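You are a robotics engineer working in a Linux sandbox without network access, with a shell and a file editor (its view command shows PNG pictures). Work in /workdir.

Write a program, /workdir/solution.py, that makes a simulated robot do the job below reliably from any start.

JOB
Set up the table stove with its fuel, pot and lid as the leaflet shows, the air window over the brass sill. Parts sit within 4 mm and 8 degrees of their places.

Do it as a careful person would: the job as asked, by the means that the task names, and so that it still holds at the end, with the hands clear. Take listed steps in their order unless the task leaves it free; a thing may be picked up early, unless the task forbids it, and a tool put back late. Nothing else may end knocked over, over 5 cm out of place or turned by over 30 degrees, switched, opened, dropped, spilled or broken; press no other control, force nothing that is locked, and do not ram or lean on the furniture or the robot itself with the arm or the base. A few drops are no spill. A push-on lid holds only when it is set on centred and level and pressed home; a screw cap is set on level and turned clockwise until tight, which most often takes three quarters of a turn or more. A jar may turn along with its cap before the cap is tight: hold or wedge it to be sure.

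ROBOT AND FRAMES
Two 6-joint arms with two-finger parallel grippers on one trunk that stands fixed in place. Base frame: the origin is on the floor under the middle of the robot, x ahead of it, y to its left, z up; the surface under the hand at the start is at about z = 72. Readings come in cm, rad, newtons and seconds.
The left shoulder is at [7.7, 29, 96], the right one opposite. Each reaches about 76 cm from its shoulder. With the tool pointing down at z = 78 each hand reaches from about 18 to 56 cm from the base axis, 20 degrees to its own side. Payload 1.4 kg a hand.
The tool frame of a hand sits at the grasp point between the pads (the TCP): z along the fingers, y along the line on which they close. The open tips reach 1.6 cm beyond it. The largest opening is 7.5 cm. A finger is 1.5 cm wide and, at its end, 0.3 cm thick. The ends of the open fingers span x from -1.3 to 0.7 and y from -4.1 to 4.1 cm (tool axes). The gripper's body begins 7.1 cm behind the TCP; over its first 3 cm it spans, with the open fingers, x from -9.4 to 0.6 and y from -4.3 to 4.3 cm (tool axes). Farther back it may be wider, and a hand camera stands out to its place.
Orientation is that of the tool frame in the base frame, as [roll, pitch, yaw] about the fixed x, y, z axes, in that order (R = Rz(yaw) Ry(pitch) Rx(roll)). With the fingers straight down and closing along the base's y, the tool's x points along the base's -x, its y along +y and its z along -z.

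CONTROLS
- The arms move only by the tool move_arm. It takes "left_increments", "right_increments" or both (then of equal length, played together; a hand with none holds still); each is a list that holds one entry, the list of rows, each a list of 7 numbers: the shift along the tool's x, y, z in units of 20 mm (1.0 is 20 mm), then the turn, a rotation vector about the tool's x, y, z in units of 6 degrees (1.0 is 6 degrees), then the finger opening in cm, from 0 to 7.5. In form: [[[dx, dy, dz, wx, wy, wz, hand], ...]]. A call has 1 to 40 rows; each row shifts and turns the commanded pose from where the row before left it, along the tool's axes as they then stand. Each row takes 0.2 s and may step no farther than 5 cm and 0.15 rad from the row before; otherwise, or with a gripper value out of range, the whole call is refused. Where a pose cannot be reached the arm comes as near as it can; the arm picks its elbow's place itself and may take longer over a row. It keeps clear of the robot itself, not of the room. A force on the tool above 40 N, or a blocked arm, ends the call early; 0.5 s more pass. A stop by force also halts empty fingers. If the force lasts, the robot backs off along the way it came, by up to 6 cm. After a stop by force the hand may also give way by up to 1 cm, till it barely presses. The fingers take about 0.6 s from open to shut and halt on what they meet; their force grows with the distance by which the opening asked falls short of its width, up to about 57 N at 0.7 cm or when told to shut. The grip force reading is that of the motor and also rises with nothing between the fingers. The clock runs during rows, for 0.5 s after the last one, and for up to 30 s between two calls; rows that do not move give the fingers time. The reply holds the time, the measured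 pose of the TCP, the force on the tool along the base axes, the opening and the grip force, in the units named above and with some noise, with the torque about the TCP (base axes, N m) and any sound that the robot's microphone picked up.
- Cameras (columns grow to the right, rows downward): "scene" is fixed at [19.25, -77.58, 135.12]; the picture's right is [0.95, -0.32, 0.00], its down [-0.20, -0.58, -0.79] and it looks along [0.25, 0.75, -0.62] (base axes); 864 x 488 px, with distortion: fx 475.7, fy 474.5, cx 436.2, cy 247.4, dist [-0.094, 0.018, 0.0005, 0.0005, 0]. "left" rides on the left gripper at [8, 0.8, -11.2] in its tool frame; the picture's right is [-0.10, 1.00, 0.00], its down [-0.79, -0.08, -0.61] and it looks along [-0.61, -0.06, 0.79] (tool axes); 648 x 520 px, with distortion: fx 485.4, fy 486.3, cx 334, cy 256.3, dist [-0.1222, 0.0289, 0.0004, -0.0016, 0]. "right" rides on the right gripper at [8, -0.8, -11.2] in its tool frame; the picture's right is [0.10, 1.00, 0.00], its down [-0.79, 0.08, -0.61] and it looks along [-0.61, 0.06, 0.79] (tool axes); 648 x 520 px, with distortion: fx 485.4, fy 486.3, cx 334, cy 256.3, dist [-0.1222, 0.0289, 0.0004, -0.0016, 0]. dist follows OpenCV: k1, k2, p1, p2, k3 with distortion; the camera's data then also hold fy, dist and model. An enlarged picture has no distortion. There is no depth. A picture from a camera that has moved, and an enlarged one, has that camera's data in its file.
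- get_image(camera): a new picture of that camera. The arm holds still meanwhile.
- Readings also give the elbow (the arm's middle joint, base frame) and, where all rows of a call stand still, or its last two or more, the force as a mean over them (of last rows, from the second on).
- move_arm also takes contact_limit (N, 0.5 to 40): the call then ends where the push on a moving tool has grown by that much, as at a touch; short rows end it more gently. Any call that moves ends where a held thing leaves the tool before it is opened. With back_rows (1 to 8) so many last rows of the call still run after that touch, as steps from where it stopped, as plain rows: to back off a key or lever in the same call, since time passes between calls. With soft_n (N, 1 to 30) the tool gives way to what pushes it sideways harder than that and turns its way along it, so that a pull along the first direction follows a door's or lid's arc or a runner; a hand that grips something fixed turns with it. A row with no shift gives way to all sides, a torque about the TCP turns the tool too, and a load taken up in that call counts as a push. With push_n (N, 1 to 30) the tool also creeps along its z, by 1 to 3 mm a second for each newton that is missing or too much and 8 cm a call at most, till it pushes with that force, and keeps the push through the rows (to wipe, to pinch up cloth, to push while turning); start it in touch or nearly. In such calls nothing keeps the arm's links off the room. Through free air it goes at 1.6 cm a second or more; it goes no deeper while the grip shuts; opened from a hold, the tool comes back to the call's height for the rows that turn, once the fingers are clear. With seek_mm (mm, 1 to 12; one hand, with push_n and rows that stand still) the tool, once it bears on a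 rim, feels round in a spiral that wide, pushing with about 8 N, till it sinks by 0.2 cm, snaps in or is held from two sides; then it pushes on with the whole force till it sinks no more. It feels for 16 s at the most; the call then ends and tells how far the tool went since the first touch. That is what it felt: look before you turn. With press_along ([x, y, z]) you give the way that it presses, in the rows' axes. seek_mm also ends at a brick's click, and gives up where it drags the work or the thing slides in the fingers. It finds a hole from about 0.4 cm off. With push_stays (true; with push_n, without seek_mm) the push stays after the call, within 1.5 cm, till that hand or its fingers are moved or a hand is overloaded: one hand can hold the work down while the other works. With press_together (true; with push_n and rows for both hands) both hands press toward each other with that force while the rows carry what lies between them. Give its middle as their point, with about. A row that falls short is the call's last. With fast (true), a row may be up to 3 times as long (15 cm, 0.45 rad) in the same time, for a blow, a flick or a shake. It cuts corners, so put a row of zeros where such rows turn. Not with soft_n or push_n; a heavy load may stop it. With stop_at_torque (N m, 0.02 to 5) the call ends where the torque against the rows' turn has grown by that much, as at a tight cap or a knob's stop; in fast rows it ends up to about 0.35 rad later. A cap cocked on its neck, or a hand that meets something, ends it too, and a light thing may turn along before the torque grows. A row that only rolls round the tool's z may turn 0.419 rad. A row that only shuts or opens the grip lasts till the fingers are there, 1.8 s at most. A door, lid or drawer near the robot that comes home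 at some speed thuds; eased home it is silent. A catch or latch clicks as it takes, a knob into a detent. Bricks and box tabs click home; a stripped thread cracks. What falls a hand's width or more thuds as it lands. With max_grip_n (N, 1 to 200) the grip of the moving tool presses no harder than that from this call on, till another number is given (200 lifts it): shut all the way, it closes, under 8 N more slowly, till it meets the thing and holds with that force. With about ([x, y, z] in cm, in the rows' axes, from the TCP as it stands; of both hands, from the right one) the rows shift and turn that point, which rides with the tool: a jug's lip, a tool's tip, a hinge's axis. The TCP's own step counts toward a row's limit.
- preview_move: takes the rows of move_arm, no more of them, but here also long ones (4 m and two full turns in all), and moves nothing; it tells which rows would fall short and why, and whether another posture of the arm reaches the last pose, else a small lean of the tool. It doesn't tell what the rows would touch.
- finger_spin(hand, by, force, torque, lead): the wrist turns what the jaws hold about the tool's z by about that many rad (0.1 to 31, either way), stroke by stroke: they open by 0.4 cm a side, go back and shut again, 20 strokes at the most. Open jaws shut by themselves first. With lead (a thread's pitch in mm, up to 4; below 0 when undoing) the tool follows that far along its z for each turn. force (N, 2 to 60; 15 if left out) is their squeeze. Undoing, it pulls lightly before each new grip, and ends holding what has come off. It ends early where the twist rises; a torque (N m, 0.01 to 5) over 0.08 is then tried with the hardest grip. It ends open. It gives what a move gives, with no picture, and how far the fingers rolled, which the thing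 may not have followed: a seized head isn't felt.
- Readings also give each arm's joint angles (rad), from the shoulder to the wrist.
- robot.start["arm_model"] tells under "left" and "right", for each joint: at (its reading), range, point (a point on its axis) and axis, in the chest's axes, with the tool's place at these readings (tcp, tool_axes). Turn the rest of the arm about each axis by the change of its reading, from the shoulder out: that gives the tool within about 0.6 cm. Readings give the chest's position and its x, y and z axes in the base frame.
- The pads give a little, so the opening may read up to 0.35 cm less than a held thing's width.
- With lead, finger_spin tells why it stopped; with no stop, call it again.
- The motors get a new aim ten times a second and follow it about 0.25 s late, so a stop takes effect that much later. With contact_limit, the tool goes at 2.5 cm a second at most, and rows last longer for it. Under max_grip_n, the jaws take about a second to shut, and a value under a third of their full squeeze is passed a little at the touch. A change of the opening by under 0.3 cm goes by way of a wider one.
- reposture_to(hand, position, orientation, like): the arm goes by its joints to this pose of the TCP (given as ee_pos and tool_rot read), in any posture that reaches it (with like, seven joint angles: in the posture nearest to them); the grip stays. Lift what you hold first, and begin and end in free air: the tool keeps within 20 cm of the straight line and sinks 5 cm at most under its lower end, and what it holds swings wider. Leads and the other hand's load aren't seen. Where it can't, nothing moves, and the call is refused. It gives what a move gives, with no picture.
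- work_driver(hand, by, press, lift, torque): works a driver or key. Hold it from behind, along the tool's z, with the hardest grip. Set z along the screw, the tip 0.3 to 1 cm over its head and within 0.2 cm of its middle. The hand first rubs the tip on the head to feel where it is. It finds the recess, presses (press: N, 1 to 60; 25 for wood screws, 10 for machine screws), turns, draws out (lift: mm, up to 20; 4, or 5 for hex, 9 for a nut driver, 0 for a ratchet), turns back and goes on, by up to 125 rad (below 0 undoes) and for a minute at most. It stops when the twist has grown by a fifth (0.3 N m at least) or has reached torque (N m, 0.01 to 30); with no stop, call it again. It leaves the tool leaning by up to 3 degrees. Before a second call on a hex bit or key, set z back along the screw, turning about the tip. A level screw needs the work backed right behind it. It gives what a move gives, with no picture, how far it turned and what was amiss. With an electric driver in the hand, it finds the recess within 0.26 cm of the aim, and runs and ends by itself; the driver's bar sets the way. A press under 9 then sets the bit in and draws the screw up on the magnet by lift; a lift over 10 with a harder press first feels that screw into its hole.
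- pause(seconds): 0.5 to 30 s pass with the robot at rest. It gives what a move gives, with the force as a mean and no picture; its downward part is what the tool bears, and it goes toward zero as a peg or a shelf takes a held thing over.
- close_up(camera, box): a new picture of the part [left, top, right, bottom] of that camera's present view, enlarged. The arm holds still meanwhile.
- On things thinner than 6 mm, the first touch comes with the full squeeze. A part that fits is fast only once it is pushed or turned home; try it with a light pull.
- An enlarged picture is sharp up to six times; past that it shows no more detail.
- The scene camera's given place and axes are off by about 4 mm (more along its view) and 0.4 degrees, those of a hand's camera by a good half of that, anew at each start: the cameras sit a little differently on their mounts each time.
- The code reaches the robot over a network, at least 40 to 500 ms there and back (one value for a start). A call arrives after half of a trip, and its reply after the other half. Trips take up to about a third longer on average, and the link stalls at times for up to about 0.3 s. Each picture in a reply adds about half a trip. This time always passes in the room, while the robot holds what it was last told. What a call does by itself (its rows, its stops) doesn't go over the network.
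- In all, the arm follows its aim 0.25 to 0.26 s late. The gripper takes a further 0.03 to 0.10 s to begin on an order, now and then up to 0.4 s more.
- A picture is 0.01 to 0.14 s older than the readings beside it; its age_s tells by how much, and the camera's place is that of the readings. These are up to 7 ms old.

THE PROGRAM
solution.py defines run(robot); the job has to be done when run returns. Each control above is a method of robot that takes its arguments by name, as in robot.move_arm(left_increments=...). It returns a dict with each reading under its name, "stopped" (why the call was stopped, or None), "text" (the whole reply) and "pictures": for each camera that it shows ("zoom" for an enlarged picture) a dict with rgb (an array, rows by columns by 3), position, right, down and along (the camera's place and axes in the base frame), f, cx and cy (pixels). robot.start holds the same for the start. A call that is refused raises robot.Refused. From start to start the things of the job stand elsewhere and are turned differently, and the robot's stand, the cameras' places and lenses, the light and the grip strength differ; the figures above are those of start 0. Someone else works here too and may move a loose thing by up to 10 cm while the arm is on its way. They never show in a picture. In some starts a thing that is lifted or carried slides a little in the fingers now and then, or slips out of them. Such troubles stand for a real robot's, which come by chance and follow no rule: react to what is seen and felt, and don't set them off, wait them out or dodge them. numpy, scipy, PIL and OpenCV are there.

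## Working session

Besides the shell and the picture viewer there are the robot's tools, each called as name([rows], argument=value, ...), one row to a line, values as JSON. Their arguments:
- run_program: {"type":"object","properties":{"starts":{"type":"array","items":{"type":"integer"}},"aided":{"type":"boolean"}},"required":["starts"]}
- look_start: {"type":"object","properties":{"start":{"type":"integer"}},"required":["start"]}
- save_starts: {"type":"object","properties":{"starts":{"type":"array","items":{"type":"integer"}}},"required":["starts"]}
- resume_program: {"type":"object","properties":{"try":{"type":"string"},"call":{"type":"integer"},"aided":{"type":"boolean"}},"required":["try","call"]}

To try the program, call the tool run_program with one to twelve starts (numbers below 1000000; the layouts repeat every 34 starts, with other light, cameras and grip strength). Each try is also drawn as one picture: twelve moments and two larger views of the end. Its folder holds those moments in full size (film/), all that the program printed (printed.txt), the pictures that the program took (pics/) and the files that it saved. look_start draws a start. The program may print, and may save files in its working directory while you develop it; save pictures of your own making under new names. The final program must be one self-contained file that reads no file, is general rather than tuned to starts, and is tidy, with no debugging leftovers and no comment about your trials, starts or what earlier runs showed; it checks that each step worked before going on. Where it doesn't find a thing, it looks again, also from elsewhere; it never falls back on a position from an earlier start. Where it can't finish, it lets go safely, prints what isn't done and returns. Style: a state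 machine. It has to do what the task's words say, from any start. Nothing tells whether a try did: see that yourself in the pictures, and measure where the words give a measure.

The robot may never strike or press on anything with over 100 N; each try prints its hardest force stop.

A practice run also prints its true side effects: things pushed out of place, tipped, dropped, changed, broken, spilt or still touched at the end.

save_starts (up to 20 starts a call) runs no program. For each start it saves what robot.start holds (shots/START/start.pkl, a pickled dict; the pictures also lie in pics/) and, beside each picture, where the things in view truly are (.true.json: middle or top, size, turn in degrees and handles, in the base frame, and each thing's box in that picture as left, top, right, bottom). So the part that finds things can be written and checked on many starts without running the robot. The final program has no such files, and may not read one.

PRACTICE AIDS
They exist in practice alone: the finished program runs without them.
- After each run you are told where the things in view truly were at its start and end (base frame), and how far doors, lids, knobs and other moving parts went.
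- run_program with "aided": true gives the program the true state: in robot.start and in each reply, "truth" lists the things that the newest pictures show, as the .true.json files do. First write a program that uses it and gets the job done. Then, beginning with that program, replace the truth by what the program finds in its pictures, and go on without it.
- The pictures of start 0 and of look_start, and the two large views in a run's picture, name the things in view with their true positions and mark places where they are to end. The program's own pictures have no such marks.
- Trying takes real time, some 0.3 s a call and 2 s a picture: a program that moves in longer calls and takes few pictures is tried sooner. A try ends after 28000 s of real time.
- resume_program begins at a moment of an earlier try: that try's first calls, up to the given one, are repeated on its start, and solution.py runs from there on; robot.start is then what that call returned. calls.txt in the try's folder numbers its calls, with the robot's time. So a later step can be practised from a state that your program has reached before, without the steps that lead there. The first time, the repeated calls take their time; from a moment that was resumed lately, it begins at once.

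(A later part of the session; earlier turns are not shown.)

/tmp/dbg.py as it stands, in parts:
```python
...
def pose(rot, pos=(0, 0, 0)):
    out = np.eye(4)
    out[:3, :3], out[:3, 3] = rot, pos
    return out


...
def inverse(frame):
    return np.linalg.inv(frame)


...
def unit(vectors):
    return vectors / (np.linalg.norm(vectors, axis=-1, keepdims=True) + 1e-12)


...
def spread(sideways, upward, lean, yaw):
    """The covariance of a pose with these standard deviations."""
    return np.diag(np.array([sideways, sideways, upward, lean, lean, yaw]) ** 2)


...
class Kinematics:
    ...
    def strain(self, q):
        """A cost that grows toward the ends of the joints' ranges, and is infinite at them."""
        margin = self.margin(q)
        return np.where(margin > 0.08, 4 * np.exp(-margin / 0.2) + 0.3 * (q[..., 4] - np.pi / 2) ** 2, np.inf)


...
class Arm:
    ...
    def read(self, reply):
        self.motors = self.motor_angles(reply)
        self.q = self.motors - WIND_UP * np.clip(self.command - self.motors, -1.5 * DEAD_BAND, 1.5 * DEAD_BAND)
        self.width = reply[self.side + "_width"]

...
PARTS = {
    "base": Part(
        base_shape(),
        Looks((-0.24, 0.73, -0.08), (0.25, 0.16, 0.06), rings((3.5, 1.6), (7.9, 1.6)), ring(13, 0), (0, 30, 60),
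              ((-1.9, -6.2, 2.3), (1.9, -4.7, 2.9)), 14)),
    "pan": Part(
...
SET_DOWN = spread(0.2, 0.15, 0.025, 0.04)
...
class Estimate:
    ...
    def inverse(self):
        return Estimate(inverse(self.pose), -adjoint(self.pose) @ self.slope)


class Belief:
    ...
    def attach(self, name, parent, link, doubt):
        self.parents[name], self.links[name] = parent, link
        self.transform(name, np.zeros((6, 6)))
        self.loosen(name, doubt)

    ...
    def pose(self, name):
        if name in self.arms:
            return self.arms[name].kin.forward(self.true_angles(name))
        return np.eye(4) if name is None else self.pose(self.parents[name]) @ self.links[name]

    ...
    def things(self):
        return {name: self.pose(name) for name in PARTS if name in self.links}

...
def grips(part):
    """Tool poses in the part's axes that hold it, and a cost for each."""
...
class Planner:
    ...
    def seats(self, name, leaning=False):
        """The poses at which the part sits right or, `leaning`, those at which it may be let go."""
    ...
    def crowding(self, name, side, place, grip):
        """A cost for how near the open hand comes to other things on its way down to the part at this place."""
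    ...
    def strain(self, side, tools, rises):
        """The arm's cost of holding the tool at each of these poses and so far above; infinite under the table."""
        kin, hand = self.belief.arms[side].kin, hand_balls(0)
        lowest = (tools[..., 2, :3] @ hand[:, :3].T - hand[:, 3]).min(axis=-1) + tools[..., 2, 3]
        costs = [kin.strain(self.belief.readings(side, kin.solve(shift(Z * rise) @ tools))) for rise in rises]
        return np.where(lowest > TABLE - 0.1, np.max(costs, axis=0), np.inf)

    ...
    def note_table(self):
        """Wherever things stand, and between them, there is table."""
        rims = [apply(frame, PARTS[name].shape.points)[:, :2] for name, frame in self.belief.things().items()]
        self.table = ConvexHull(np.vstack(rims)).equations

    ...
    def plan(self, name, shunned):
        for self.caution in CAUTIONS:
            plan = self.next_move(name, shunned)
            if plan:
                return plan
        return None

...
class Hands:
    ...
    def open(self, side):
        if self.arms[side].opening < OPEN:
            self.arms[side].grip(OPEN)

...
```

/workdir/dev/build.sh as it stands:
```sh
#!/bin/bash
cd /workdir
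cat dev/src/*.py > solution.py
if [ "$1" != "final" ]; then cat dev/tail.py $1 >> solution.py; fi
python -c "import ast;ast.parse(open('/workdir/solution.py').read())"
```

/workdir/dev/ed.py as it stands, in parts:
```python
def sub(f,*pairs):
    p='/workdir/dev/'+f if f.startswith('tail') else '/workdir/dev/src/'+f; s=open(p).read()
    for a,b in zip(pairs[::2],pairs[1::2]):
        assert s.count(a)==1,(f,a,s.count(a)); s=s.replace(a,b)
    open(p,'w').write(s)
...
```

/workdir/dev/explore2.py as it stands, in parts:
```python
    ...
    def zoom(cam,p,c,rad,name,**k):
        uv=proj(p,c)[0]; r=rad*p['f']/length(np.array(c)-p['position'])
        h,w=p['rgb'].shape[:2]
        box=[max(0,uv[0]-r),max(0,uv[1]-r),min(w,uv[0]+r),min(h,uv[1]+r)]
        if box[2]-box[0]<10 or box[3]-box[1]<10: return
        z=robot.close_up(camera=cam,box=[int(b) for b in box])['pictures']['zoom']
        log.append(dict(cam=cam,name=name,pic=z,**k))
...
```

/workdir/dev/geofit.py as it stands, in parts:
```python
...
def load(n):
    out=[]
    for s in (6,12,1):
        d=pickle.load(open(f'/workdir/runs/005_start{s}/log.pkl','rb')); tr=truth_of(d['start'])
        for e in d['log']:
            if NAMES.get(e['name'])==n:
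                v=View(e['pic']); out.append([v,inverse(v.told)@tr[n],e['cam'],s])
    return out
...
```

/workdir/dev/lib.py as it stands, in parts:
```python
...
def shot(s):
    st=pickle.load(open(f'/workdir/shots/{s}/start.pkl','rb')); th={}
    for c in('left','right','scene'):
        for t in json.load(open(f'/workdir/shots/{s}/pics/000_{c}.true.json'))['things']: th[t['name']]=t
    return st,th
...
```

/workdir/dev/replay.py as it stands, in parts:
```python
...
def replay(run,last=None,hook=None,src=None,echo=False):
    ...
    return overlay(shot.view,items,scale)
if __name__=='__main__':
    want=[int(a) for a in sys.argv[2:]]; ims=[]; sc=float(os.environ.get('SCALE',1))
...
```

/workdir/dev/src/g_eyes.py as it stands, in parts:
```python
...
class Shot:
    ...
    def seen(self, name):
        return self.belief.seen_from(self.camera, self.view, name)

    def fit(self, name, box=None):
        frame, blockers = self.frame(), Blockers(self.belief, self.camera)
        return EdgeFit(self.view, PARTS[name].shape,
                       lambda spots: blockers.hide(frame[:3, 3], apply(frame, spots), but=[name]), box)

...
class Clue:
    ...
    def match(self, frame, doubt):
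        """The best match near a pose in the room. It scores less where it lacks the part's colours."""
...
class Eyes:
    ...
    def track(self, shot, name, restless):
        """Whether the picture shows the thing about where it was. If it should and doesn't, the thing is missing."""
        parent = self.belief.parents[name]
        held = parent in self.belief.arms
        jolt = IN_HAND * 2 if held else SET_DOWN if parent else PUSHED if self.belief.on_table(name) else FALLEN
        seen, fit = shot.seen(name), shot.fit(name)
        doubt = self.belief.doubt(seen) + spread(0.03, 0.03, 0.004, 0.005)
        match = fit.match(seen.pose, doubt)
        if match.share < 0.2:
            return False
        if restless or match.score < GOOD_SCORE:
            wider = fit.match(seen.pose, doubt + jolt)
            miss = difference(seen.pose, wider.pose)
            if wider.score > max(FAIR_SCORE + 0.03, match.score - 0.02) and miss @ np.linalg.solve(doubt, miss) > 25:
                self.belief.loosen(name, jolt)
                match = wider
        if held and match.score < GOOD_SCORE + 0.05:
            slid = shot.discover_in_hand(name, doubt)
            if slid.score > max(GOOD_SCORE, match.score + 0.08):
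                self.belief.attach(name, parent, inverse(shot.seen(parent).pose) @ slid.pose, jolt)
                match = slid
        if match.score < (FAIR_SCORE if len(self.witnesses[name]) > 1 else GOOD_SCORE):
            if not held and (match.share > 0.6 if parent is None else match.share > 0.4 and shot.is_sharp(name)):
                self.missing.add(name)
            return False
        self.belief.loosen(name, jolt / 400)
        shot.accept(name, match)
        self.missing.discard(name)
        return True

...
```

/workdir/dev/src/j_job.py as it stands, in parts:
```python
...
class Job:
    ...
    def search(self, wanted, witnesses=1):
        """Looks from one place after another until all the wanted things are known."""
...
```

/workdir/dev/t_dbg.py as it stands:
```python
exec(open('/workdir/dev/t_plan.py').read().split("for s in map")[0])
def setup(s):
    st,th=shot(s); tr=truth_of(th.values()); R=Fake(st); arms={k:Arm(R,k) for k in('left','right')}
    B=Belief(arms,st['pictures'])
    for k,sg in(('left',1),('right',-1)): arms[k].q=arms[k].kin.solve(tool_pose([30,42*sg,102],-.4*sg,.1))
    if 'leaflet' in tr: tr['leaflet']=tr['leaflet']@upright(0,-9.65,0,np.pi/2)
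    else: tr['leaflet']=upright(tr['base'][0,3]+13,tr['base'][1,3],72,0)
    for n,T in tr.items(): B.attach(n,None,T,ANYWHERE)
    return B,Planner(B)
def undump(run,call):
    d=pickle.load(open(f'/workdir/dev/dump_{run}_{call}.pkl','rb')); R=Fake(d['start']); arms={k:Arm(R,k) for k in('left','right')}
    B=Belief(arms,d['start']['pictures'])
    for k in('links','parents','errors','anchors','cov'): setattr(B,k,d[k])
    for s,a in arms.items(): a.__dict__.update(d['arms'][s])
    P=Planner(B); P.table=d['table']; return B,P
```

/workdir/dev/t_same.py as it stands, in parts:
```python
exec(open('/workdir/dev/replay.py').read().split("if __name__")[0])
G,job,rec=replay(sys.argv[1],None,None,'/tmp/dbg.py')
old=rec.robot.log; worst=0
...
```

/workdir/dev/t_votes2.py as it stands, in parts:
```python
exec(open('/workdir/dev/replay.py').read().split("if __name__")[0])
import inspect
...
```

```bash
cd /workdir; export OMP_NUM_THREADS=1 OPENBLAS_NUM_THREADS=1; head -30 dev/lib.py; cat > dev/t_27.py <<'EOF'
exec(open('/workdir/dev/t_dbg.py').read())
B,P=setup(27); P.note_table()
print({n:T[:2,3].round(1) for n,T in B.things().items()})
for n in ('pan','cup'):
    sup=PARTS[n].seat.support; B.attach(n,sup,inverse(B.pose(sup))@P.seats(n)[0],SET_DOWN)
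n='tablet'; start=B.pose(n); poses,costs=P.grips[n]
for P.caution in (1,0):
  for side in B.arms:
    st=P.strain(side,start@poses,(0,6)); ok=np.flatnonzero(np.isfinite(st))
    cr=np.array([P.crowding(n,side,start,poses[i]) for i in ok])
    print(side,len(ok),np.isfinite(cr).sum())
    for i,c in sorted(zip(ok,cr),key=lambda x:x[1]+st[x[0]]+costs[x[0]])[:5]:
        t=start@poses[i]; print('   ',t[:3,2].round(2),'strain %.1f cost %.1f crowd %.1f'%(st[i],costs[i],c))
t0=time.time(); p=P.plan(n,()); print(p,time.time()-t0)
EOF
python dev/t_27.py
```

```text
import sys,pickle,json,glob,time,os
def _load(*names):
    for f in sorted(glob.glob('/workdir/dev/src/*.py')):
        if not names or os.path.basename(f)[0] in names: exec(compile(open(f).read(),f,'exec'),globals())
_load(*os.environ.get('ONLY',''))
np.set_printoptions(precision=2, suppress=True, linewidth=170)
NAMES={'slate stove base':'base','round ash pan':'pan','brass fire cup':'cup','blue fuel tablet':'tablet','clay stove':'stove','iron cross trivet':'trivet','black stew pot':'pot','wooden pot lid':'lid','leaflet':'leaflet'}
def truth_of(things): return {NAMES[t['name']]:upright(t['centre'][0],t['centre'][1],t['foot_top_z'][0],t['yaw']*DEG) for t in things if t['name'] in NAMES}
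def shot(s):
    st=pickle.load(open(f'/workdir/shots/{s}/start.pkl','rb')); th={}
    for c in('left','right','scene'):
        for t in json.load(open(f'/workdir/shots/{s}/pics/000_{c}.true.json'))['things']: th[t['name']]=t
    return st,th
def rgb_of(v): return np.clip(np.exp(v.tone)-25,0,255).astype(np.uint8)
def overlay(v,items,scale=1,gamma=.7):
    im=cv2.resize((255*(rgb_of(v)[...,::-1]/255.)**gamma).astype(np.uint8),None,fx=scale,fy=scale,interpolation=cv2.INTER_CUBIC)
    for spots,col in items:
        for u in (v.project(spots)+.5)*scale-.5:
            if abs(u).max()<1e4: cv2.circle(im,(int(u[0]*16),int(u[1]*16)),14,col,-1,cv2.LINE_AA,4)
    return im
def tile(ims,n,path='/workdir/dev/m.png'):
    h=max(i.shape[0] for i in ims); w=max(i.shape[1] for i in ims)
    ims=[np.pad(i,((0,h-i.shape[0]),(0,w-i.shape[1]),(0,0))) for i in ims]
    while len(ims)%n: ims.append(ims[0]*0)
    cv2.imwrite(path,np.vstack([np.hstack(ims[i:i+n]) for i in range(0,len(ims),n)]))
{'base': array([ 55.6, -13. ]), 'pan': array([37.4,  6. ]), 'cup': array([40.1, 18.8]), 'tablet': array([64.2, 11.7]), 'stove': array([52.9,  9.3]), 'trivet': array([ 36.4, -11.9]), 'pot': array([ 55.8, -37.7]), 'lid': array([ 36.7, -40.2]), 'leaflet': array([ 68.6, -13. ])}
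left 28 0
    [ 0.25 -0.72 -0.64] strain 1.4 cost 1.0 crowd inf
    [ 0.36 -0.53 -0.77] strain 0.9 cost 0.6 crowd inf
    [ 0.4  -0.59 -0.71] strain 0.4 cost 0.8 crowd inf
    [ 0.43 -0.64 -0.64] strain 0.3 cost 1.0 crowd inf
    [ 0.43 -0.38 -0.82] strain 0.9 cost 0.4 crowd inf
right 0 0
left 28 0
    [ 0.25 -0.72 -0.64] strain 1.4 cost 1.0 crowd inf
    [ 0.36 -0.53 -0.77] strain 0.9 cost 0.6 crowd inf
    [ 0.4  -0.59 -0.71] strain 0.4 cost 0.8 crowd inf
    [ 0.43 -0.64 -0.64] strain 0.3 cost 1.0 crowd inf
    [ 0.43 -0.38 -0.82] strain 0.9 cost 0.4 crowd inf
right 0 0
None 4.217778921127319
```

```bash
cd /workdir; ls runs/027_start32/pics/*zoom.png | wc -l; python - <<'EOF'
import glob,cv2,numpy as np
fs=sorted(glob.glob('/workdir/runs/027_start32/pics/*zoom.png'))
fs=[f for f in fs if int(f.split('/')[-1][:3])>90]
print([f.split('/')[-1][:3] for f in fs])
ims=[]
for f in fs[-24:]:
    im=cv2.imread(f); im=cv2.resize(im,(320,257)); cv2.putText(im,f.split('/')[-1][:3],(5,20),0,.7,(0,255,255),2); ims.append(im)
while len(ims)%6: ims.append(ims[0]*0)
cv2.imwrite('/workdir/dev/m.png',np.vstack([np.hstack(ims[i:i+6]) for i in range(0,len(ims),6)]))
EOF
```

```text
27
['096', '099', '106', '111', '118', '123', '130', '134', '142', '147', '155', '160', '166', '169', '182', '186', '192', '196', '204', '208', '215', '219', '227']
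```

View /workdir/dev/m.png

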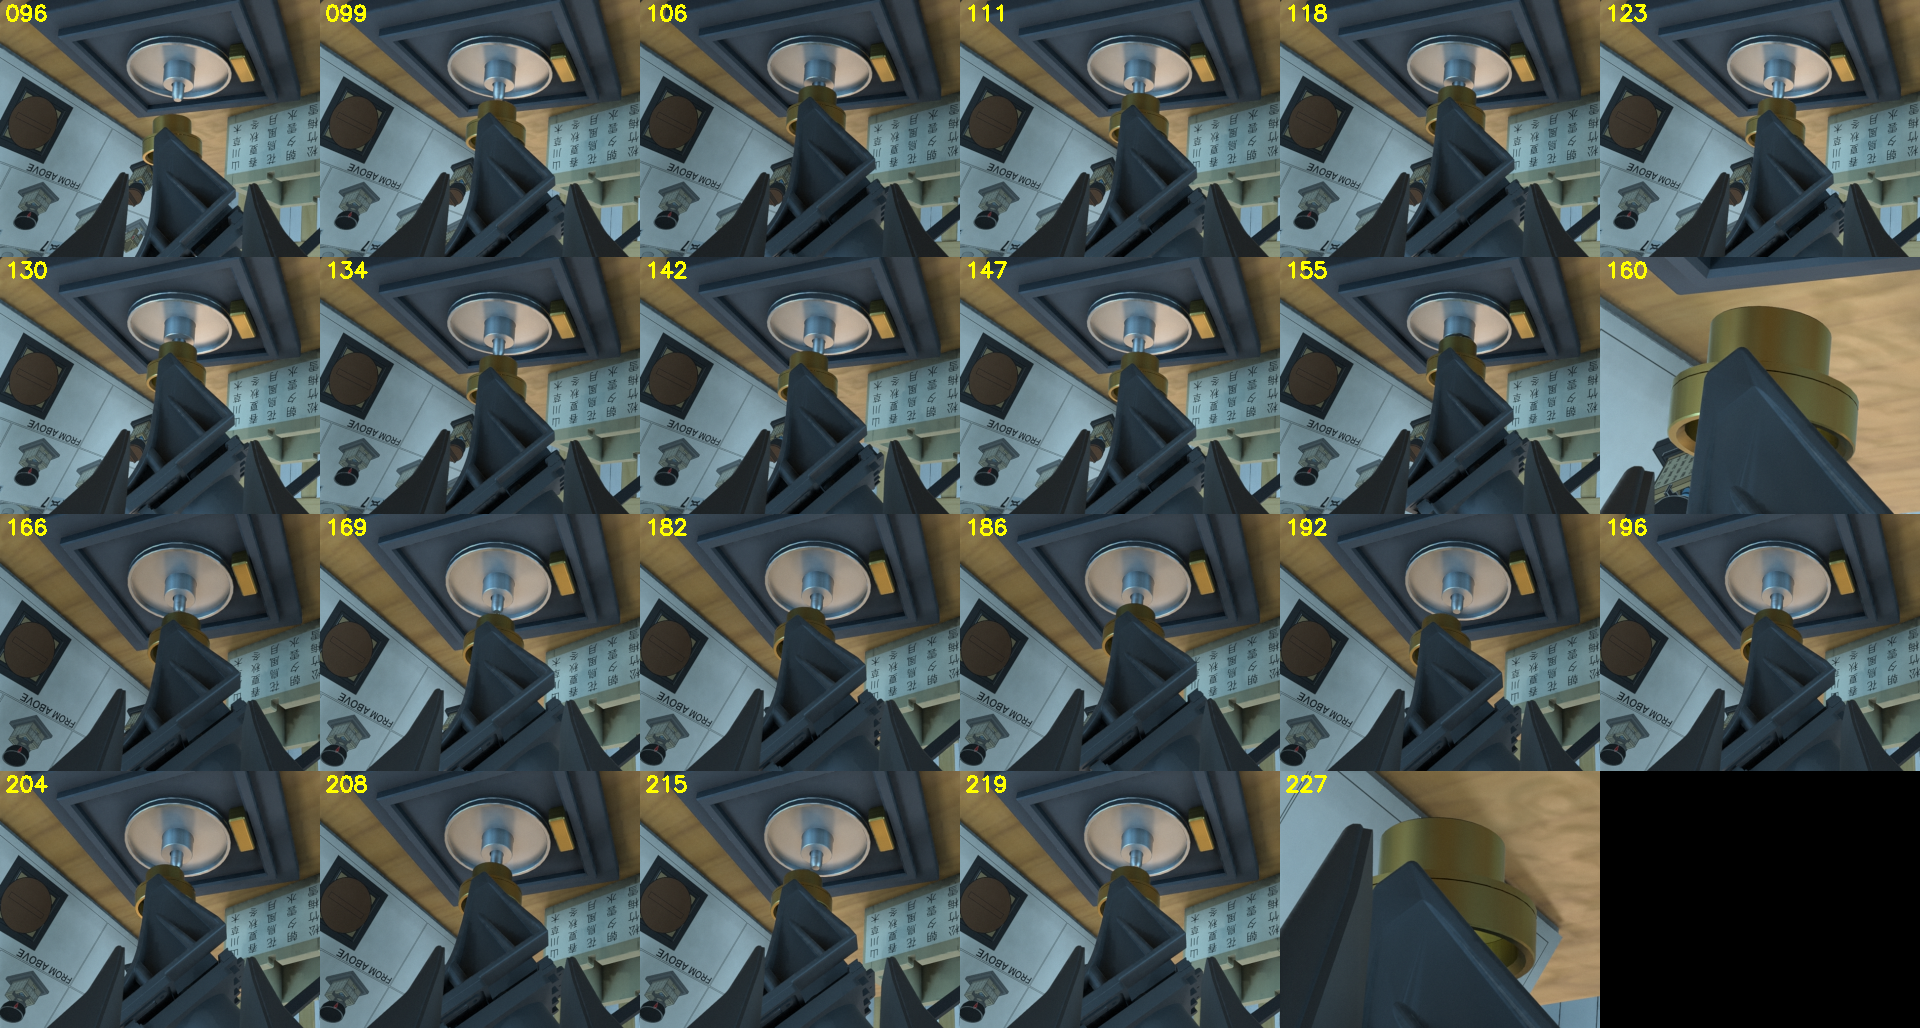

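```bash
cd /workdir; cat > dev/t_lower.py <<'EOF'
import re,glob,numpy as np,collections
np.set_printoptions(precision=2,suppress=True)
num=lambda s:np.array([float(x) for x in s.split()])
err=collections.defaultdict(list); rej=[]; n=collections.Counter()
for f in sorted(glob.glob('/workdir/runs/02[2-9]_*/log.txt')):
    st=None; L=open(f).read().split('\n'); lastlook=None; hand=None
    for l in L:
        m=re.match(r"([A-Z]+) \[(?:'(\w+)')?\] call (\d+)",l)
        if m:
            if st=='LOWER' and looked:
                n[part]+=1
                if m[1]=='ALIGN': rej.append((part,f.split('/')[-2],m[3],off,lastlook[0],lastlook[1]))
            st,part=m[1],m[2]; looked=False; continue
        if l.startswith('  plan'): hand=l.split()[1]
        m=re.match(r"\s+look (\d+) (\w+) .*rel \[(.*?)\] true \[(.*?)\] tilt (\S+)/(\S+)",l)
        if m and st in('ALIGN','LOWER'):
            lastlook=num(m[3]),num(m[4]); looked=True
            err[part,m[2]==hand].append((np.linalg.norm((lastlook[0]-lastlook[1])[:2]),f.split('/')[-2],m[1]))
        m=re.search(r'offs mean \[(.*?)\] max xy (\S+) z (\S+)\.\.(\S+)',l)
        if m: off=(num(m[1]),m[2],m[3],m[4])
for k,v in sorted(err.items()):
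    e=np.array([x[0] for x in v]); print(k,len(e),'med %.2f p90 %.2f max %.2f n>0.2 %d'%(np.median(e),np.percentile(e,90),e.max(),(e>.2).sum()),[x[1:] for x in v if x[0]>.22][:5])
print(n)
for r in sorted(rej,key=lambda r:r[:2]): print(*r)
EOF
python dev/t_lower.py
```

```text
('cup', False) 111 med 0.07 p90 0.27 max 0.47 n>0.2 25 [('022_start16', '75'), ('022_start16', '84'), ('022_start16', '94'), ('022_start16', '104'), ('022_start5', '76')]
('cup', True) 111 med 0.06 p90 0.11 max 0.48 n>0.2 1 [('028_start29', '87')]
('lid', False) 94 med 0.10 p90 0.19 max 0.81 n>0.2 8 [('025_start349', '298'), ('025_start349', '304'), ('025_start351', '254'), ('025_start351', '294'), ('025_start359', '372')]
('lid', True) 94 med 0.14 p90 0.25 max 0.87 n>0.2 21 [('025_start347', '305'), ('025_start349', '297'), ('025_start349', '303'), ('025_start351', '253'), ('025_start351', '285')]
('pan', False) 74 med 0.05 p90 0.10 max 0.13 n>0.2 0 []
('pan', True) 74 med 0.07 p90 0.12 max 0.19 n>0.2 0 []
('pot', False) 82 med 0.10 p90 0.18 max 0.34 n>0.2 7 [('026_start685', '228'), ('026_start696', '246'), ('026_start696', '253'), ('026_start696', '257'), ('026_start696', '264')]
('pot', True) 82 med 0.14 p90 0.31 max 0.59 n>0.2 19 [('022_start1', '212'), ('022_start1', '219'), ('022_start1', '223'), ('022_start1', '232'), ('022_start14', '243')]
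('stove', False) 117 med 0.09 p90 0.24 max 0.59 n>0.2 14 [('022_start16', '166'), ('022_start18', '153'), ('022_start2', '148'), ('024_start22', '150'), ('025_start348', '163')]
('stove', True) 117 med 0.09 p90 0.26 max 0.56 n>0.2 21 [('022_start1', '133'), ('022_start16', '165'), ('022_start16', '197'), ('022_start18', '152'), ('022_start2', '147')]
('tablet', False) 109 med 0.06 p90 0.24 max 0.34 n>0.2 19 [('022_start14', '112'), ('022_start14', '121'), ('022_start16', '139'), ('022_start4', '109'), ('024_start21', '141')]
('tablet', True) 109 med 0.08 p90 0.20 max 0.30 n>0.2 12 [('025_start347', '125'), ('025_start348', '136'), ('025_start349', '120'), ('025_start360', '118'), ('026_start680', '117')]
('trivet', False) 79 med 0.06 p90 0.10 max 0.22 n>0.2 1 []
('trivet', True) 79 med 0.06 p90 0.12 max 0.23 n>0.2 1 [('026_start685', '193')]
Counter({'cup': 55, 'tablet': 54, 'stove': 50, 'lid': 46, 'pot': 41, 'trivet': 39, 'pan': 37})
cup 022_start13 93 (array([ 0.1 , -0.21, -0.04]), '0.23', '-0.05', '-0.03') [ 0.13 -0.21  2.51] [ 0.  -0.1  2.7]
cup 022_start13 102 (array([ 0.1 , -0.21, -0.05]), '0.23', '-0.05', '-0.05') [ 0.15 -0.21  2.5 ] [ 0.  -0.1  2.7]
cup 022_start16 76 (array([ 0.13,  0.26, -0.06]), '0.30', '-0.06', '-0.06') [0.15 0.24 2.49] [0.1 0.  2.7]
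cup 022_start16 85 (array([ 0.19,  0.37, -0.06]), '0.42', '-0.07', '-0.06') [0.19 0.33 2.49] [0.1 0.  2.7]
cup 022_start16 95 (array([ 0.15,  0.3 , -0.06]), '0.34', '-0.07', '-0.06') [0.17 0.28 2.48] [0.1 0.  2.7]
cup 022_start5 77 (array([ 0.13,  0.22, -0.05]), '0.25', '-0.05', '-0.04') [0.12 0.2  2.53] [ 0.1 -0.1  2.7]
cup 022_start5 91 (array([ 0.11,  0.28, -0.06]), '0.30', '-0.06', '-0.06') [0.1  0.27 2.52] [0.1 0.  2.7]
cup 025_start359 76 (array([ 0.13, -0.19, -0.07]), '0.24', '-0.07', '-0.07') [ 0.19 -0.21  2.48] [ 0.1 -0.1  2.7]
cup 025_start359 86 (array([ 0.12, -0.15, -0.06]), '0.20', '-0.06', '-0.06') [ 0.19 -0.17  2.49] [0.1 0.  2.7]
cup 025_start359 95 (array([ 0.12, -0.18, -0.06]), '0.22', '-0.06', '-0.06') [ 0.2  -0.21  2.49] [0.1 0.  2.7]
cup 026_start681 88 (array([ 0.3 ,  0.24, -0.08]), '0.38', '-0.09', '-0.07') [0.33 0.27 2.48] [0.1 0.1 2.7]
cup 026_start681 97 (array([ 0.19,  0.14, -0.04]), '0.24', '-0.05', '-0.04') [0.23 0.18 2.51] [0.1 0.  2.7]
cup 026_start681 109 (array([ 0.19,  0.13, -0.05]), '0.23', '-0.05', '-0.04') [0.21 0.17 2.51] [0.1 0.  2.7]
cup 026_start681 121 (array([0.22, 0.08, 0.79]), '0.24', '0.79', '0.80') [0.25 0.14 3.34] [0.1 0.  3.5]
cup 026_start701 106 (array([ 0.19,  0.08, -0.04]), '0.21', '-0.05', '-0.03') [0.19 0.14 2.53] [ 0.  -0.1  2.7]
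cup 028_start32 101 (array([ 0.12,  0.26, -0.06]), '0.28', '-0.07', '-0.06') [0.15 0.23 2.51] [0.  0.  2.7]
cup 028_start32 110 (array([0.06, 0.05, 0.86]), '0.08', '0.86', '0.86') [0.11 0.04 3.44] [0.  0.  3.5]
cup 028_start32 119 (array([0.09, 0.05, 0.9 ]), '0.10', '0.89', '0.90') [0.13 0.04 3.47] [0.1 0.  3.5]
cup 028_start32 128 (array([0.17, 0.24, 0.81]), '0.29', '0.81', '0.82') [0.2  0.22 3.39] [0.1 0.  3.5]
lid 025_start348 360 (array([0.15, 0.06, 0.3 ]), '0.17', '0.24', '0.36') [ 0.14 -0.07 14.74] [ 0.2  0.  14.8]
lid 025_start348 371 (array([0.12, 0.12, 0.35]), '0.17', '0.29', '0.41') [ 0.1  -0.01 14.8 ] [ 0.2  0.  14.8]
lid 026_start702 411 (array([ 0.03, -0.13,  0.11]), '0.14', '0.10', '0.12') [ 0.1  -0.2  14.56] [ 0.  -0.3 14.5]
pan 022_start13 45 (array([0.06, 0.11, 2.69]), '0.12', '2.68', '2.69') [0.06 0.1  2.84] [0.  0.1 2.9]
pot 022_start1 221 (array([ 0.04, -0.24, -0.16]), '0.24', '-0.17', '-0.16') [-0.07 -0.29 10.34] [ 0.  -0.1 10.5]
pot 022_start16 312 (array([ 0.03, -0.07, -0.06]), '0.08', '-0.06', '-0.06') [ 0.15 -0.18 10.4 ] [ 0.2 -0.3 10.5]
pot 024_start21 296 (array([ 0.08, -0.05, -0.01]), '0.09', '-0.02', '-0.01') [ 0.15 -0.19 10.54] [ 0.1 -0.1 10.5]
pot 026_start680 298 (array([ 0.06,  0.07, -0.05]), '0.09', '-0.06', '-0.04') [ 0.21  0.12 10.42] [ 0.2  0.  10.5]
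pot 026_start685 234 (array([ 0.1 , -0.02, -0.06]), '0.11', '-0.07', '-0.05') [ 0.25  0.03 10.47] [ 0.2 -0.1 10.5]
pot 026_start696 254 (array([0.04, 0.12, 0.04]), '0.12', '0.03', '0.05') [ 0.14  0.18 10.56] [ 0.3 -0.1 10.5]
stove 022_start1 144 (array([0.05, 0.01, 0.44]), '0.06', '0.44', '0.44') [0.05 0.01 3.79] [0.1 0.  3.9]
stove 024_start21 220 (array([ 0.14, -0.11,  0.53]), '0.19', '0.49', '0.57') [ 0.12 -0.12  3.88] [ 0.1 -0.1  3.9]
stove 025_start347 201 (array([ 0.07, -0.06,  0.5 ]), '0.11', '0.47', '0.52') [ 0.06 -0.05  3.85] [0.1 0.  3.9]
stove 025_start348 234 (array([0.16, 0.06, 0.55]), '0.19', '0.52', '0.58') [0.14 0.06 3.9 ] [0.2 0.1 4. ]
stove 025_start348 243 (array([ 0.11, -0.05,  0.48]), '0.12', '0.46', '0.50') [ 0.09 -0.04  3.83] [0.1 0.  3.9]
stove 025_start349 192 (array([ 0.12, -0.05,  0.48]), '0.14', '0.46', '0.51') [ 0.11 -0.05  3.83] [ 0.1 -0.1  3.9]
stove 025_start350 187 (array([ 0.12, -0.02,  0.47]), '0.15', '0.45', '0.49') [ 0.1  -0.03  3.82] [0.1 0.  3.9]
stove 025_start350 201 (array([ 0.24, -0.14,  0.61]), '0.28', '0.55', '0.67') [ 0.19 -0.16  3.96] [ 0.2 -0.1  4. ]
stove 025_start351 146 (array([ 0.1 , -0.  ,  0.48]), '0.12', '0.46', '0.51') [0.1  0.01 3.83] [0.1 0.  3.9]
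stove 025_start359 181 (array([0.14, 0.  , 0.47]), '0.15', '0.44', '0.49') [0.15 0.02 3.82] [ 0.1 -0.1  3.9]
stove 026_start693 177 (array([ 0.06, -0.  ,  0.48]), '0.07', '0.46', '0.50') [ 0.06 -0.01  3.83] [0.1 0.1 3.9]
stove 026_start703 210 (array([ 0.15, -0.15,  0.47]), '0.23', '0.43', '0.52') [ 0.12 -0.14  3.82] [0.1 0.  3.9]
stove 028_start29 196 (array([0.08, 0.02, 0.48]), '0.10', '0.45', '0.50') [0.08 0.03 3.83] [0.1 0.  3.9]
stove 028_start29 207 (array([0.15, 0.03, 0.51]), '0.16', '0.48', '0.54') [0.13 0.03 3.86] [0.1 0.  3.9]
stove 028_start29 216 (array([0.12, 0.04, 0.5 ]), '0.14', '0.47', '0.54') [0.1  0.04 3.85] [0.1 0.  3.9]
tablet 022_start13 157 (array([ 0.09,  0.03, -0.03]), '0.10', '-0.03', '-0.02') [ 0.21 -0.08  4.17] [ 0.2 -0.1  4.3]
tablet 022_start14 113 (array([-0.02, -0.39,  0.13]), '0.39', '0.12', '0.13') [ 0.06 -0.3   4.36] [0.2 0.  4.3]
tablet 024_start22 114 (array([-0.05, -0.24,  0.07]), '0.25', '0.06', '0.08') [-0.   -0.23  4.33] [0.2 0.  4.3]
tablet 025_start343 113 (array([ 0.03, -0.29,  0.09]), '0.29', '0.06', '0.11') [ 0.11 -0.24  4.33] [ 0.2 -0.1  4.3]
tablet 025_start360 108 (array([-0.2 , -0.29,  0.11]), '0.35', '0.09', '0.12') [-0.18 -0.26  4.34] [-0.1  0.   4.3]
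tablet 025_start360 120 (array([-0.09, -0.28,  0.06]), '0.30', '0.06', '0.07') [-0.1  -0.29  4.32] [ 0.  -0.1  4.3]
tablet 025_start360 132 (array([-0.11, -0.42,  0.09]), '0.43', '0.09', '0.10') [-0.09 -0.34  4.31] [ 0.  -0.1  4.3]
tablet 025_start360 143 (array([-0.13, -0.46,  0.1 ]), '0.47', '0.10', '0.11') [-0.07 -0.43  4.31] [ 0.  -0.2  4.3]
tablet 025_start360 155 (array([-0.15, -0.46,  0.1 ]), '0.49', '0.09', '0.12') [-0.1  -0.46  4.32] [ 0.  -0.2  4.3]
tablet 026_start680 119 (array([-0.11, -0.25,  0.11]), '0.27', '0.07', '0.14') [-0.03 -0.21  4.36] [ 0.  -0.2  4.5]
tablet 026_start680 129 (array([-0.11, -0.29,  0.11]), '0.31', '0.09', '0.12') [-0.05 -0.28  4.37] [ 0.  -0.3  4.5]
tablet 026_start680 138 (array([-0.18, -0.33,  0.24]), '0.38', '0.19', '0.30') [-0.15 -0.36  4.52] [ 0.1 -0.3  4.6]
tablet 026_start685 114 (array([ 0.02, -0.38,  0.07]), '0.38', '0.03', '0.10') [ 0.03 -0.32  4.29] [ 0.1 -0.1  4.3]
tablet 026_start685 123 (array([ 0.02, -0.34,  0.07]), '0.34', '0.05', '0.10') [ 0.05 -0.27  4.29] [ 0.1 -0.1  4.3]
tablet 026_start694 114 (array([ 0.09, -0.1 , -0.01]), '0.13', '-0.02', '0.00') [ 0.23 -0.02  4.21] [0.2 0.  4.3]
tablet 026_start694 124 (array([ 0.29, -0.15,  0.37]), '0.32', '0.32', '0.41') [ 0.67 -0.12  4.8 ] [ 0.6 -0.1  4.9]
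tablet 026_start701 175 (array([ 0.15, -0.03,  0.04]), '0.15', '0.03', '0.05') [ 0.22 -0.05  4.29] [ 0.2 -0.1  4.4]
tablet 026_start703 139 (array([ 0.28, -0.2 ,  0.7 ]), '0.34', '0.66', '0.74') [ 0.47 -0.15  5.01] [ 0.5 -0.2  5.1]
trivet 025_start346 177 (array([0.12, 0.1 , 0.6 ]), '0.17', '0.59', '0.62') [0.18 0.13 8.04] [0.1 0.1 8.1]
trivet 026_start696 210 (array([ 0.13, -0.05,  0.6 ]), '0.14', '0.58', '0.63') [ 0.2  -0.01  8.02] [0.2 0.  8.1]
trivet 026_start702 333 (array([ 0.1 , -0.07,  0.63]), '0.12', '0.61', '0.65') [ 0.1  -0.13  8.09] [ 0.1 -0.1  8.1]
```

```bash
cd /workdir; python - <<'EOF'
import glob,json,numpy as np
np.set_printoptions(precision=2,suppress=True)
for f in sorted(glob.glob('/workdir/runs/027_start32/pics/*left.json')):
    j=json.load(open(f)); n=int(f.split('/')[-1][:3])
    if n<90: continue
    p,r,d,a=(np.array(j[k]) for k in('position','right','down','along'))
    M=np.array([[-0.10,1.0,0],[-0.79,-0.08,-0.61],[-0.61,-0.06,0.79]])
    R=np.array([r,d,a]).T@M
    print(n,p-R@[8,.8,-11.2],'z',R[:,2],'y',R[:,1])
EOF
tail -48 runs/027_start32/calls.txt | tr '\n' ';'
```

```text
91 [55.74  2.37 86.14] z [ 0.47 -0.56 -0.68] y [ 0.76  0.66 -0.02]
94 [54.82 -9.53 82.14] z [ 0.63 -0.36 -0.68] y [ 0.47  0.89 -0.04]
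98 [54.8  -9.43 81.03] z [ 0.6  -0.33 -0.72] y [ 0.45  0.9  -0.04]
105 [54.92 -9.42 79.8 ] z [ 0.6  -0.34 -0.72] y [ 0.46  0.89 -0.04]
110 [54.73 -9.14 80.33] z [ 0.59 -0.33 -0.74] y [ 0.45  0.9  -0.04]
117 [54.93 -9.38 79.82] z [ 0.6  -0.33 -0.73] y [ 0.46  0.89 -0.04]
122 [54.91 -9.27 80.77] z [ 0.59 -0.33 -0.73] y [ 0.46  0.89 -0.04]
129 [54.92 -9.37 79.71] z [ 0.59 -0.33 -0.73] y [ 0.46  0.89 -0.04]
133 [54.84 -9.26 80.83] z [ 0.59 -0.33 -0.74] y [ 0.46  0.89 -0.04]
141 [55.36 -9.7  80.61] z [ 0.61 -0.34 -0.71] y [ 0.46  0.89 -0.04]
146 [54.7  -9.21 80.54] z [ 0.59 -0.33 -0.74] y [ 0.46  0.89 -0.03]
154 [54.97 -9.35 79.29] z [ 0.59 -0.33 -0.74] y [ 0.46  0.89 -0.04]
159 [55.5  -9.67 82.93] z [ 0.58 -0.33 -0.74] y [ 0.46  0.9  -0.04]
165 [54.87 -9.07 81.22] z [ 0.58 -0.32 -0.75] y [ 0.45  0.9  -0.03]
168 [55.23 -8.93 81.08] z [ 0.59 -0.32 -0.74] y [ 0.45  0.9  -0.03]
181 [55.64 -9.46 80.83] z [ 0.6  -0.33 -0.72] y [ 0.45  0.9  -0.04]
185 [54.76 -9.58 80.86] z [ 0.59 -0.33 -0.74] y [ 0.46  0.89 -0.04]
191 [55.98 -9.53 81.31] z [ 0.61 -0.34 -0.71] y [ 0.45  0.9  -0.05]
195 [54.98 -9.48 81.14] z [ 0.59 -0.33 -0.73] y [ 0.46  0.89 -0.04]
203 [55.79 -9.17 80.74] z [ 0.6  -0.34 -0.72] y [ 0.45  0.9  -0.04]
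207 [54.81 -9.99 81.41] z [ 0.54 -0.32 -0.78] y [ 0.46  0.89 -0.05]
214 [56.02 -9.4  81.3 ] z [ 0.56 -0.32 -0.76] y [ 0.45  0.9  -0.05]
218 [55.19 -9.61 81.41] z [ 0.55 -0.32 -0.77] y [ 0.46  0.89 -0.04]
226 [56.65 -9.59 87.81] z [ 0.56 -0.33 -0.76] y [ 0.45  0.9  -0.06]
230 [56.82 -9.65 88.17] z [ 0.57 -0.33 -0.75] y [ 0.45  0.9  -0.06]
233 [56.84 -9.61 88.24] z [ 0.57 -0.33 -0.75] y [ 0.45  0.9  -0.06]
237 [56.9  -9.6  88.31] z [ 0.57 -0.33 -0.75] y [ 0.44  0.9  -0.06]
195 462.7 s move_arm;196 463.1 s get_image;197 467.1 s move_arm;198 468.9 s move_arm;199 469.3 s get_image;200 474.6 s move_arm;201 476.5 s move_arm;202 476.9 s get_image;203 489.9 s move_arm;204 490.3 s get_image;205 500.9 s get_image;206 505.5 s move_arm;207 505.8 s get_image;208 518.7 s move_arm;209 519.1 s get_image;210 534.8 s move_arm;211 541.0 s move_arm;212 541.4 s get_image;213 571.5 s move_arm;214 574.5 s move_arm;215 574.8 s get_image;216 588.4 s move_arm;217 588.8 s get_image;218 599.5 s get_image;219 606.3 s move_arm;220 606.6 s get_image;221 630.9 s move_arm;222 631.2 s get_image;223 643.5 s move_arm;224 643.8 s get_image;225 654.6 s get_image;226 661.4 s move_arm;227 661.7 s get_image;228 685.1 s move_arm;229 685.4 s get_image;230 698.3 s move_arm;231 698.7 s get_image;232 710.2 s get_image;233 717.3 s move_arm;234 717.6 s get_image;235 741.1 s move_arm;236 741.4 s get_image;237 753.7 s move_arm;238 754.1 s get_image;239 763.9 s get_image;240 770.7 s move_arm;241 771.0 s get_image;242 786.3 s move_arm;
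```

```bash
cd /workdir; export OMP_NUM_THREADS=1 OPENBLAS_NUM_THREADS=1; cat dev/ed.py; python - <<'EOF'
exec(open('/workdir/dev/ed.py').read())
sub('g_eyes.py','''        seen, fit = shot.seen(name), shot.fit(name)
        doubt = self.belief.doubt(seen) + spread(0.03, 0.03, 0.004, 0.005)
''','''        seen, fit = shot.seen(name), shot.fit(name)
        if held and shot.camera != parent:  # from afar, only a slide across the view can be told
            sight = np.r_[unit(inverse(seen.pose)[:3, 3]), 0, 0, 0]
            jolt = (np.eye(6) - np.outer(sight, sight)) @ jolt @ (np.eye(6) - np.outer(sight, sight))
        doubt = self.belief.doubt(seen) + spread(0.03, 0.03, 0.004, 0.005)
''')
EOF
dev/build.sh; cp solution.py /tmp/dbg.py
cat > dev/t_watch.py <<'EOF'
exec(open('/workdir/dev/replay.py').read().split("if __name__")[0])
for a in sys.argv[1:]:
    run,last=a.split(':')
    G,job,rec=replay(run,int(last),None,'/tmp/dbg.py')
    old={l.split()[1]:l for l in open(f'/workdir/runs/{run}/log.txt') if l.startswith('   look')}
    new=[l for l in G['LINES'] if l.startswith('   look') and 'rel' in l]
    print(run)
    for l in new[-6:]: print('  ',l.split()[1:3],'new',l.split('rel')[1],'| old',old.get(l.split()[1],'rel').split('rel')[-1].split('true')[0],flush=True)
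EOF
(python dev/t_watch.py 028_start32:100 026_start685:113 026_start681:87 > /tmp/w1.txt 2>&1 &) ; (python dev/t_watch.py 025_start360:107 025_start359:75 025_start343:112 > /tmp/w2.txt 2>&1 &)
cat > solution.py <<'EOF'
def run(robot):
    s=robot.start
    print(s.get('text'))
    r=robot.move_arm(left_increments=[[[0,0,0,0,0,0,0]]*4]); print(r['text'])
    for i in range(2):
        r=robot.move_arm(left_increments=[[[-0.69*.2,0,-0.72*.2,0,0,0,0]]*5+[[0,0,0,0,0,0,0]]*3]); print(r['text'])
EOF
```

```text
def sub(f,*pairs):
    p='/workdir/dev/'+f if f.startswith('tail') else '/workdir/dev/src/'+f; s=open(p).read()
    for a,b in zip(pairs[::2],pairs[1::2]):
        assert s.count(a)==1,(f,a,s.count(a)); s=s.replace(a,b)
    open(p,'w').write(s)
def between(f,a,b,new):
    p='/workdir/dev/src/'+f; s=open(p).read(); assert s.count(a)==1,(a,s.count(a)); i=s.index(a); j=s.index(b,i+len(a)) if b else len(s)
    open(p,'w').write(s[:i]+new+s[j:])
```

resume_program(try="027_start32", call=184)

```text
start 32: the program ran to its end; ended at 448 s after 3 calls; force stops 0; side effects: stove cup is still touched; picture: runs/030_start32/film.png
truly, at the start (base frame, cm): slate stove base middle [55.0, -9.6, 74.3], turned -102.0 degrees; round ash pan middle [36.3, 7.9, 72.9], turned -108.0 degrees; brass fire cup middle [50.0, 21.8, 73.5], turned 163.0 degrees; blue fuel tablet middle [38.0, 17.8, 73.2], turned -153.0 degrees; clay stove middle [51.2, 9.2, 76.1], turned 97.0 degrees; iron cross trivet middle [34.6, -15.0, 72.8], turned -43.0 degrees; black stew pot middle [57.3, -31.6, 74.9], turned 104.0 degrees; wooden pot lid middle [37.3, -44.1, 73.9], turned -116.0 degrees
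truly, at the end (base frame, cm): slate stove base middle [55.0, -9.6, 74.3], turned -102.0 degrees; round ash pan middle [55.0, -9.6, 74.5], turned -105.0 degrees; brass fire cup middle [55.6, -10.1, 82.8], turned -155.0 degrees; blue fuel tablet middle [38.0, 17.8, 73.2], turned -153.0 degrees; clay stove middle [51.2, 9.2, 76.1], turned 97.0 degrees; iron cross trivet middle [34.6, -15.0, 72.8], turned -43.0 degrees; black stew pot middle [57.3, -31.6, 74.9], turned 104.0 degrees; wooden pot lid middle [37.3, -44.1, 73.9], turned -116.0 degrees; leaflet middle [80.0, -2.2, 85.3], turned -97.0 degrees
chest axes: [[1.0, 0.0, 0.0], [0.0, 1.0, 0.0], [0.0, 0.0, 1.0]]
t: 442.6
left_ee_pos: [55.12, -9.61, 81.64]
left_tool_rot: [-3.07, 0.675, 2.711]
left_ft_force: [0.8, -0.8, 0.9]
left_mean force: [0.64, -1.49, 1.02]
left_torque: [0.1, 0.04, 0.07]
left_width: 4.78
left_grasp_force: 31.1
left_joint angles: [0.689, 1.18, 0.0, 0.747, 0.541, 1.662, 0.201]
left_elbow: [26.4, 13.21, 106.01]
right_ee_pos: [44.08, -22.76, 94.57]
right_tool_rot: [-3.101, 0.621, -2.225]
right_ft_force: [0.4, -0.3, 0.0]
right_mean force: [-0.15, 0.05, 0.1]
right_torque: [-0.01, -0.03, 0.01]
right_width: 4.1
right_grasp_force: 0.0
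right_joint angles: [0.082, 0.145, 0.0, 1.862, 0.656, 1.155, -0.717]
right_elbow: [11.8, -29.52, 122.11]
left joints allow a turn about the tool's z of: [2.269, -1.92]
chest position: [-0.0, -0.02, 96.0]
chest axes: [[1.0, 0.0, 0.0], [0.0, 1.0, 0.0], [0.0, 0.0, 1.0]]
t: 445.0
left_ee_pos: [55.25, -9.6, 82.25]
left_tool_rot: [-3.07, 0.677, 2.711]
left_ft_force: [-7.9, 6.3, -1.4]
left_mean force: [-7.62, 6.04, -1.46]
left_torque: [-0.07, -0.1, 0.06]
left_width: 4.78
left_grasp_force: 31.6
left_joint angles: [0.688, 1.18, 0.0, 0.724, 0.562, 1.66, 0.199]
left_elbow: [26.39, 13.3, 106.1]
right_ee_pos: [44.08, -22.76, 94.57]
right_tool_rot: [-3.101, 0.621, -2.225]
right_ft_force: [0.3, 0.1, -0.7]
right_mean force: [-0.01, -0.08, 0.13]
right_torque: [-0.02, 0.03, 0.01]
right_width: 4.1
right_grasp_force: 0.0
right_joint angles: [0.082, 0.145, 0.0, 1.864, 0.656, 1.155, -0.717]
right_elbow: [11.8, -29.52, 122.11]
left joints allow a turn about the tool's z of: [2.269, -1.92]
chest position: [-0.0, -0.02, 96.0]
chest axes: [[1.0, 0.0, 0.0], [0.0, 1.0, 0.0], [0.0, 0.0, 1.0]]
t: 447.4
left_ee_pos: [55.55, -9.7, 84.8]
left_tool_rot: [-3.067, 0.686, 2.712]
left_ft_force: [-8.0, 6.4, -2.0]
left_mean force: [-8.11, 5.8, -1.46]
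left_torque: [-0.05, -0.11, 0.04]
left_width: 4.78
left_grasp_force: 31.3
left_joint angles: [0.686, 1.18, 0.0, 0.628, 0.649, 1.658, 0.197]
left_elbow: [26.39, 13.3, 106.1]
right_ee_pos: [44.08, -22.76, 94.57]
right_tool_rot: [-3.101, 0.621, -2.225]
right_ft_force: [0.6, -0.1, 0.2]
right_mean force: [0.05, -0.26, -0.02]
right_torque: [0.01, 0.0, 0.02]
right_width: 4.1
right_grasp_force: 0.0
right_joint angles: [0.082, 0.145, 0.0, 1.864, 0.656, 1.155, -0.717]
right_elbow: [11.8, -29.52, 122.11]
left joints allow a turn about the tool's z of: [2.269, -1.92]
chest position: [-0.0, -0.02, 96.0]
chest axes: [[1.0, 0.0, 0.0], [0.0, 1.0, 0.0], [0.0, 0.0, 1.0]]
```

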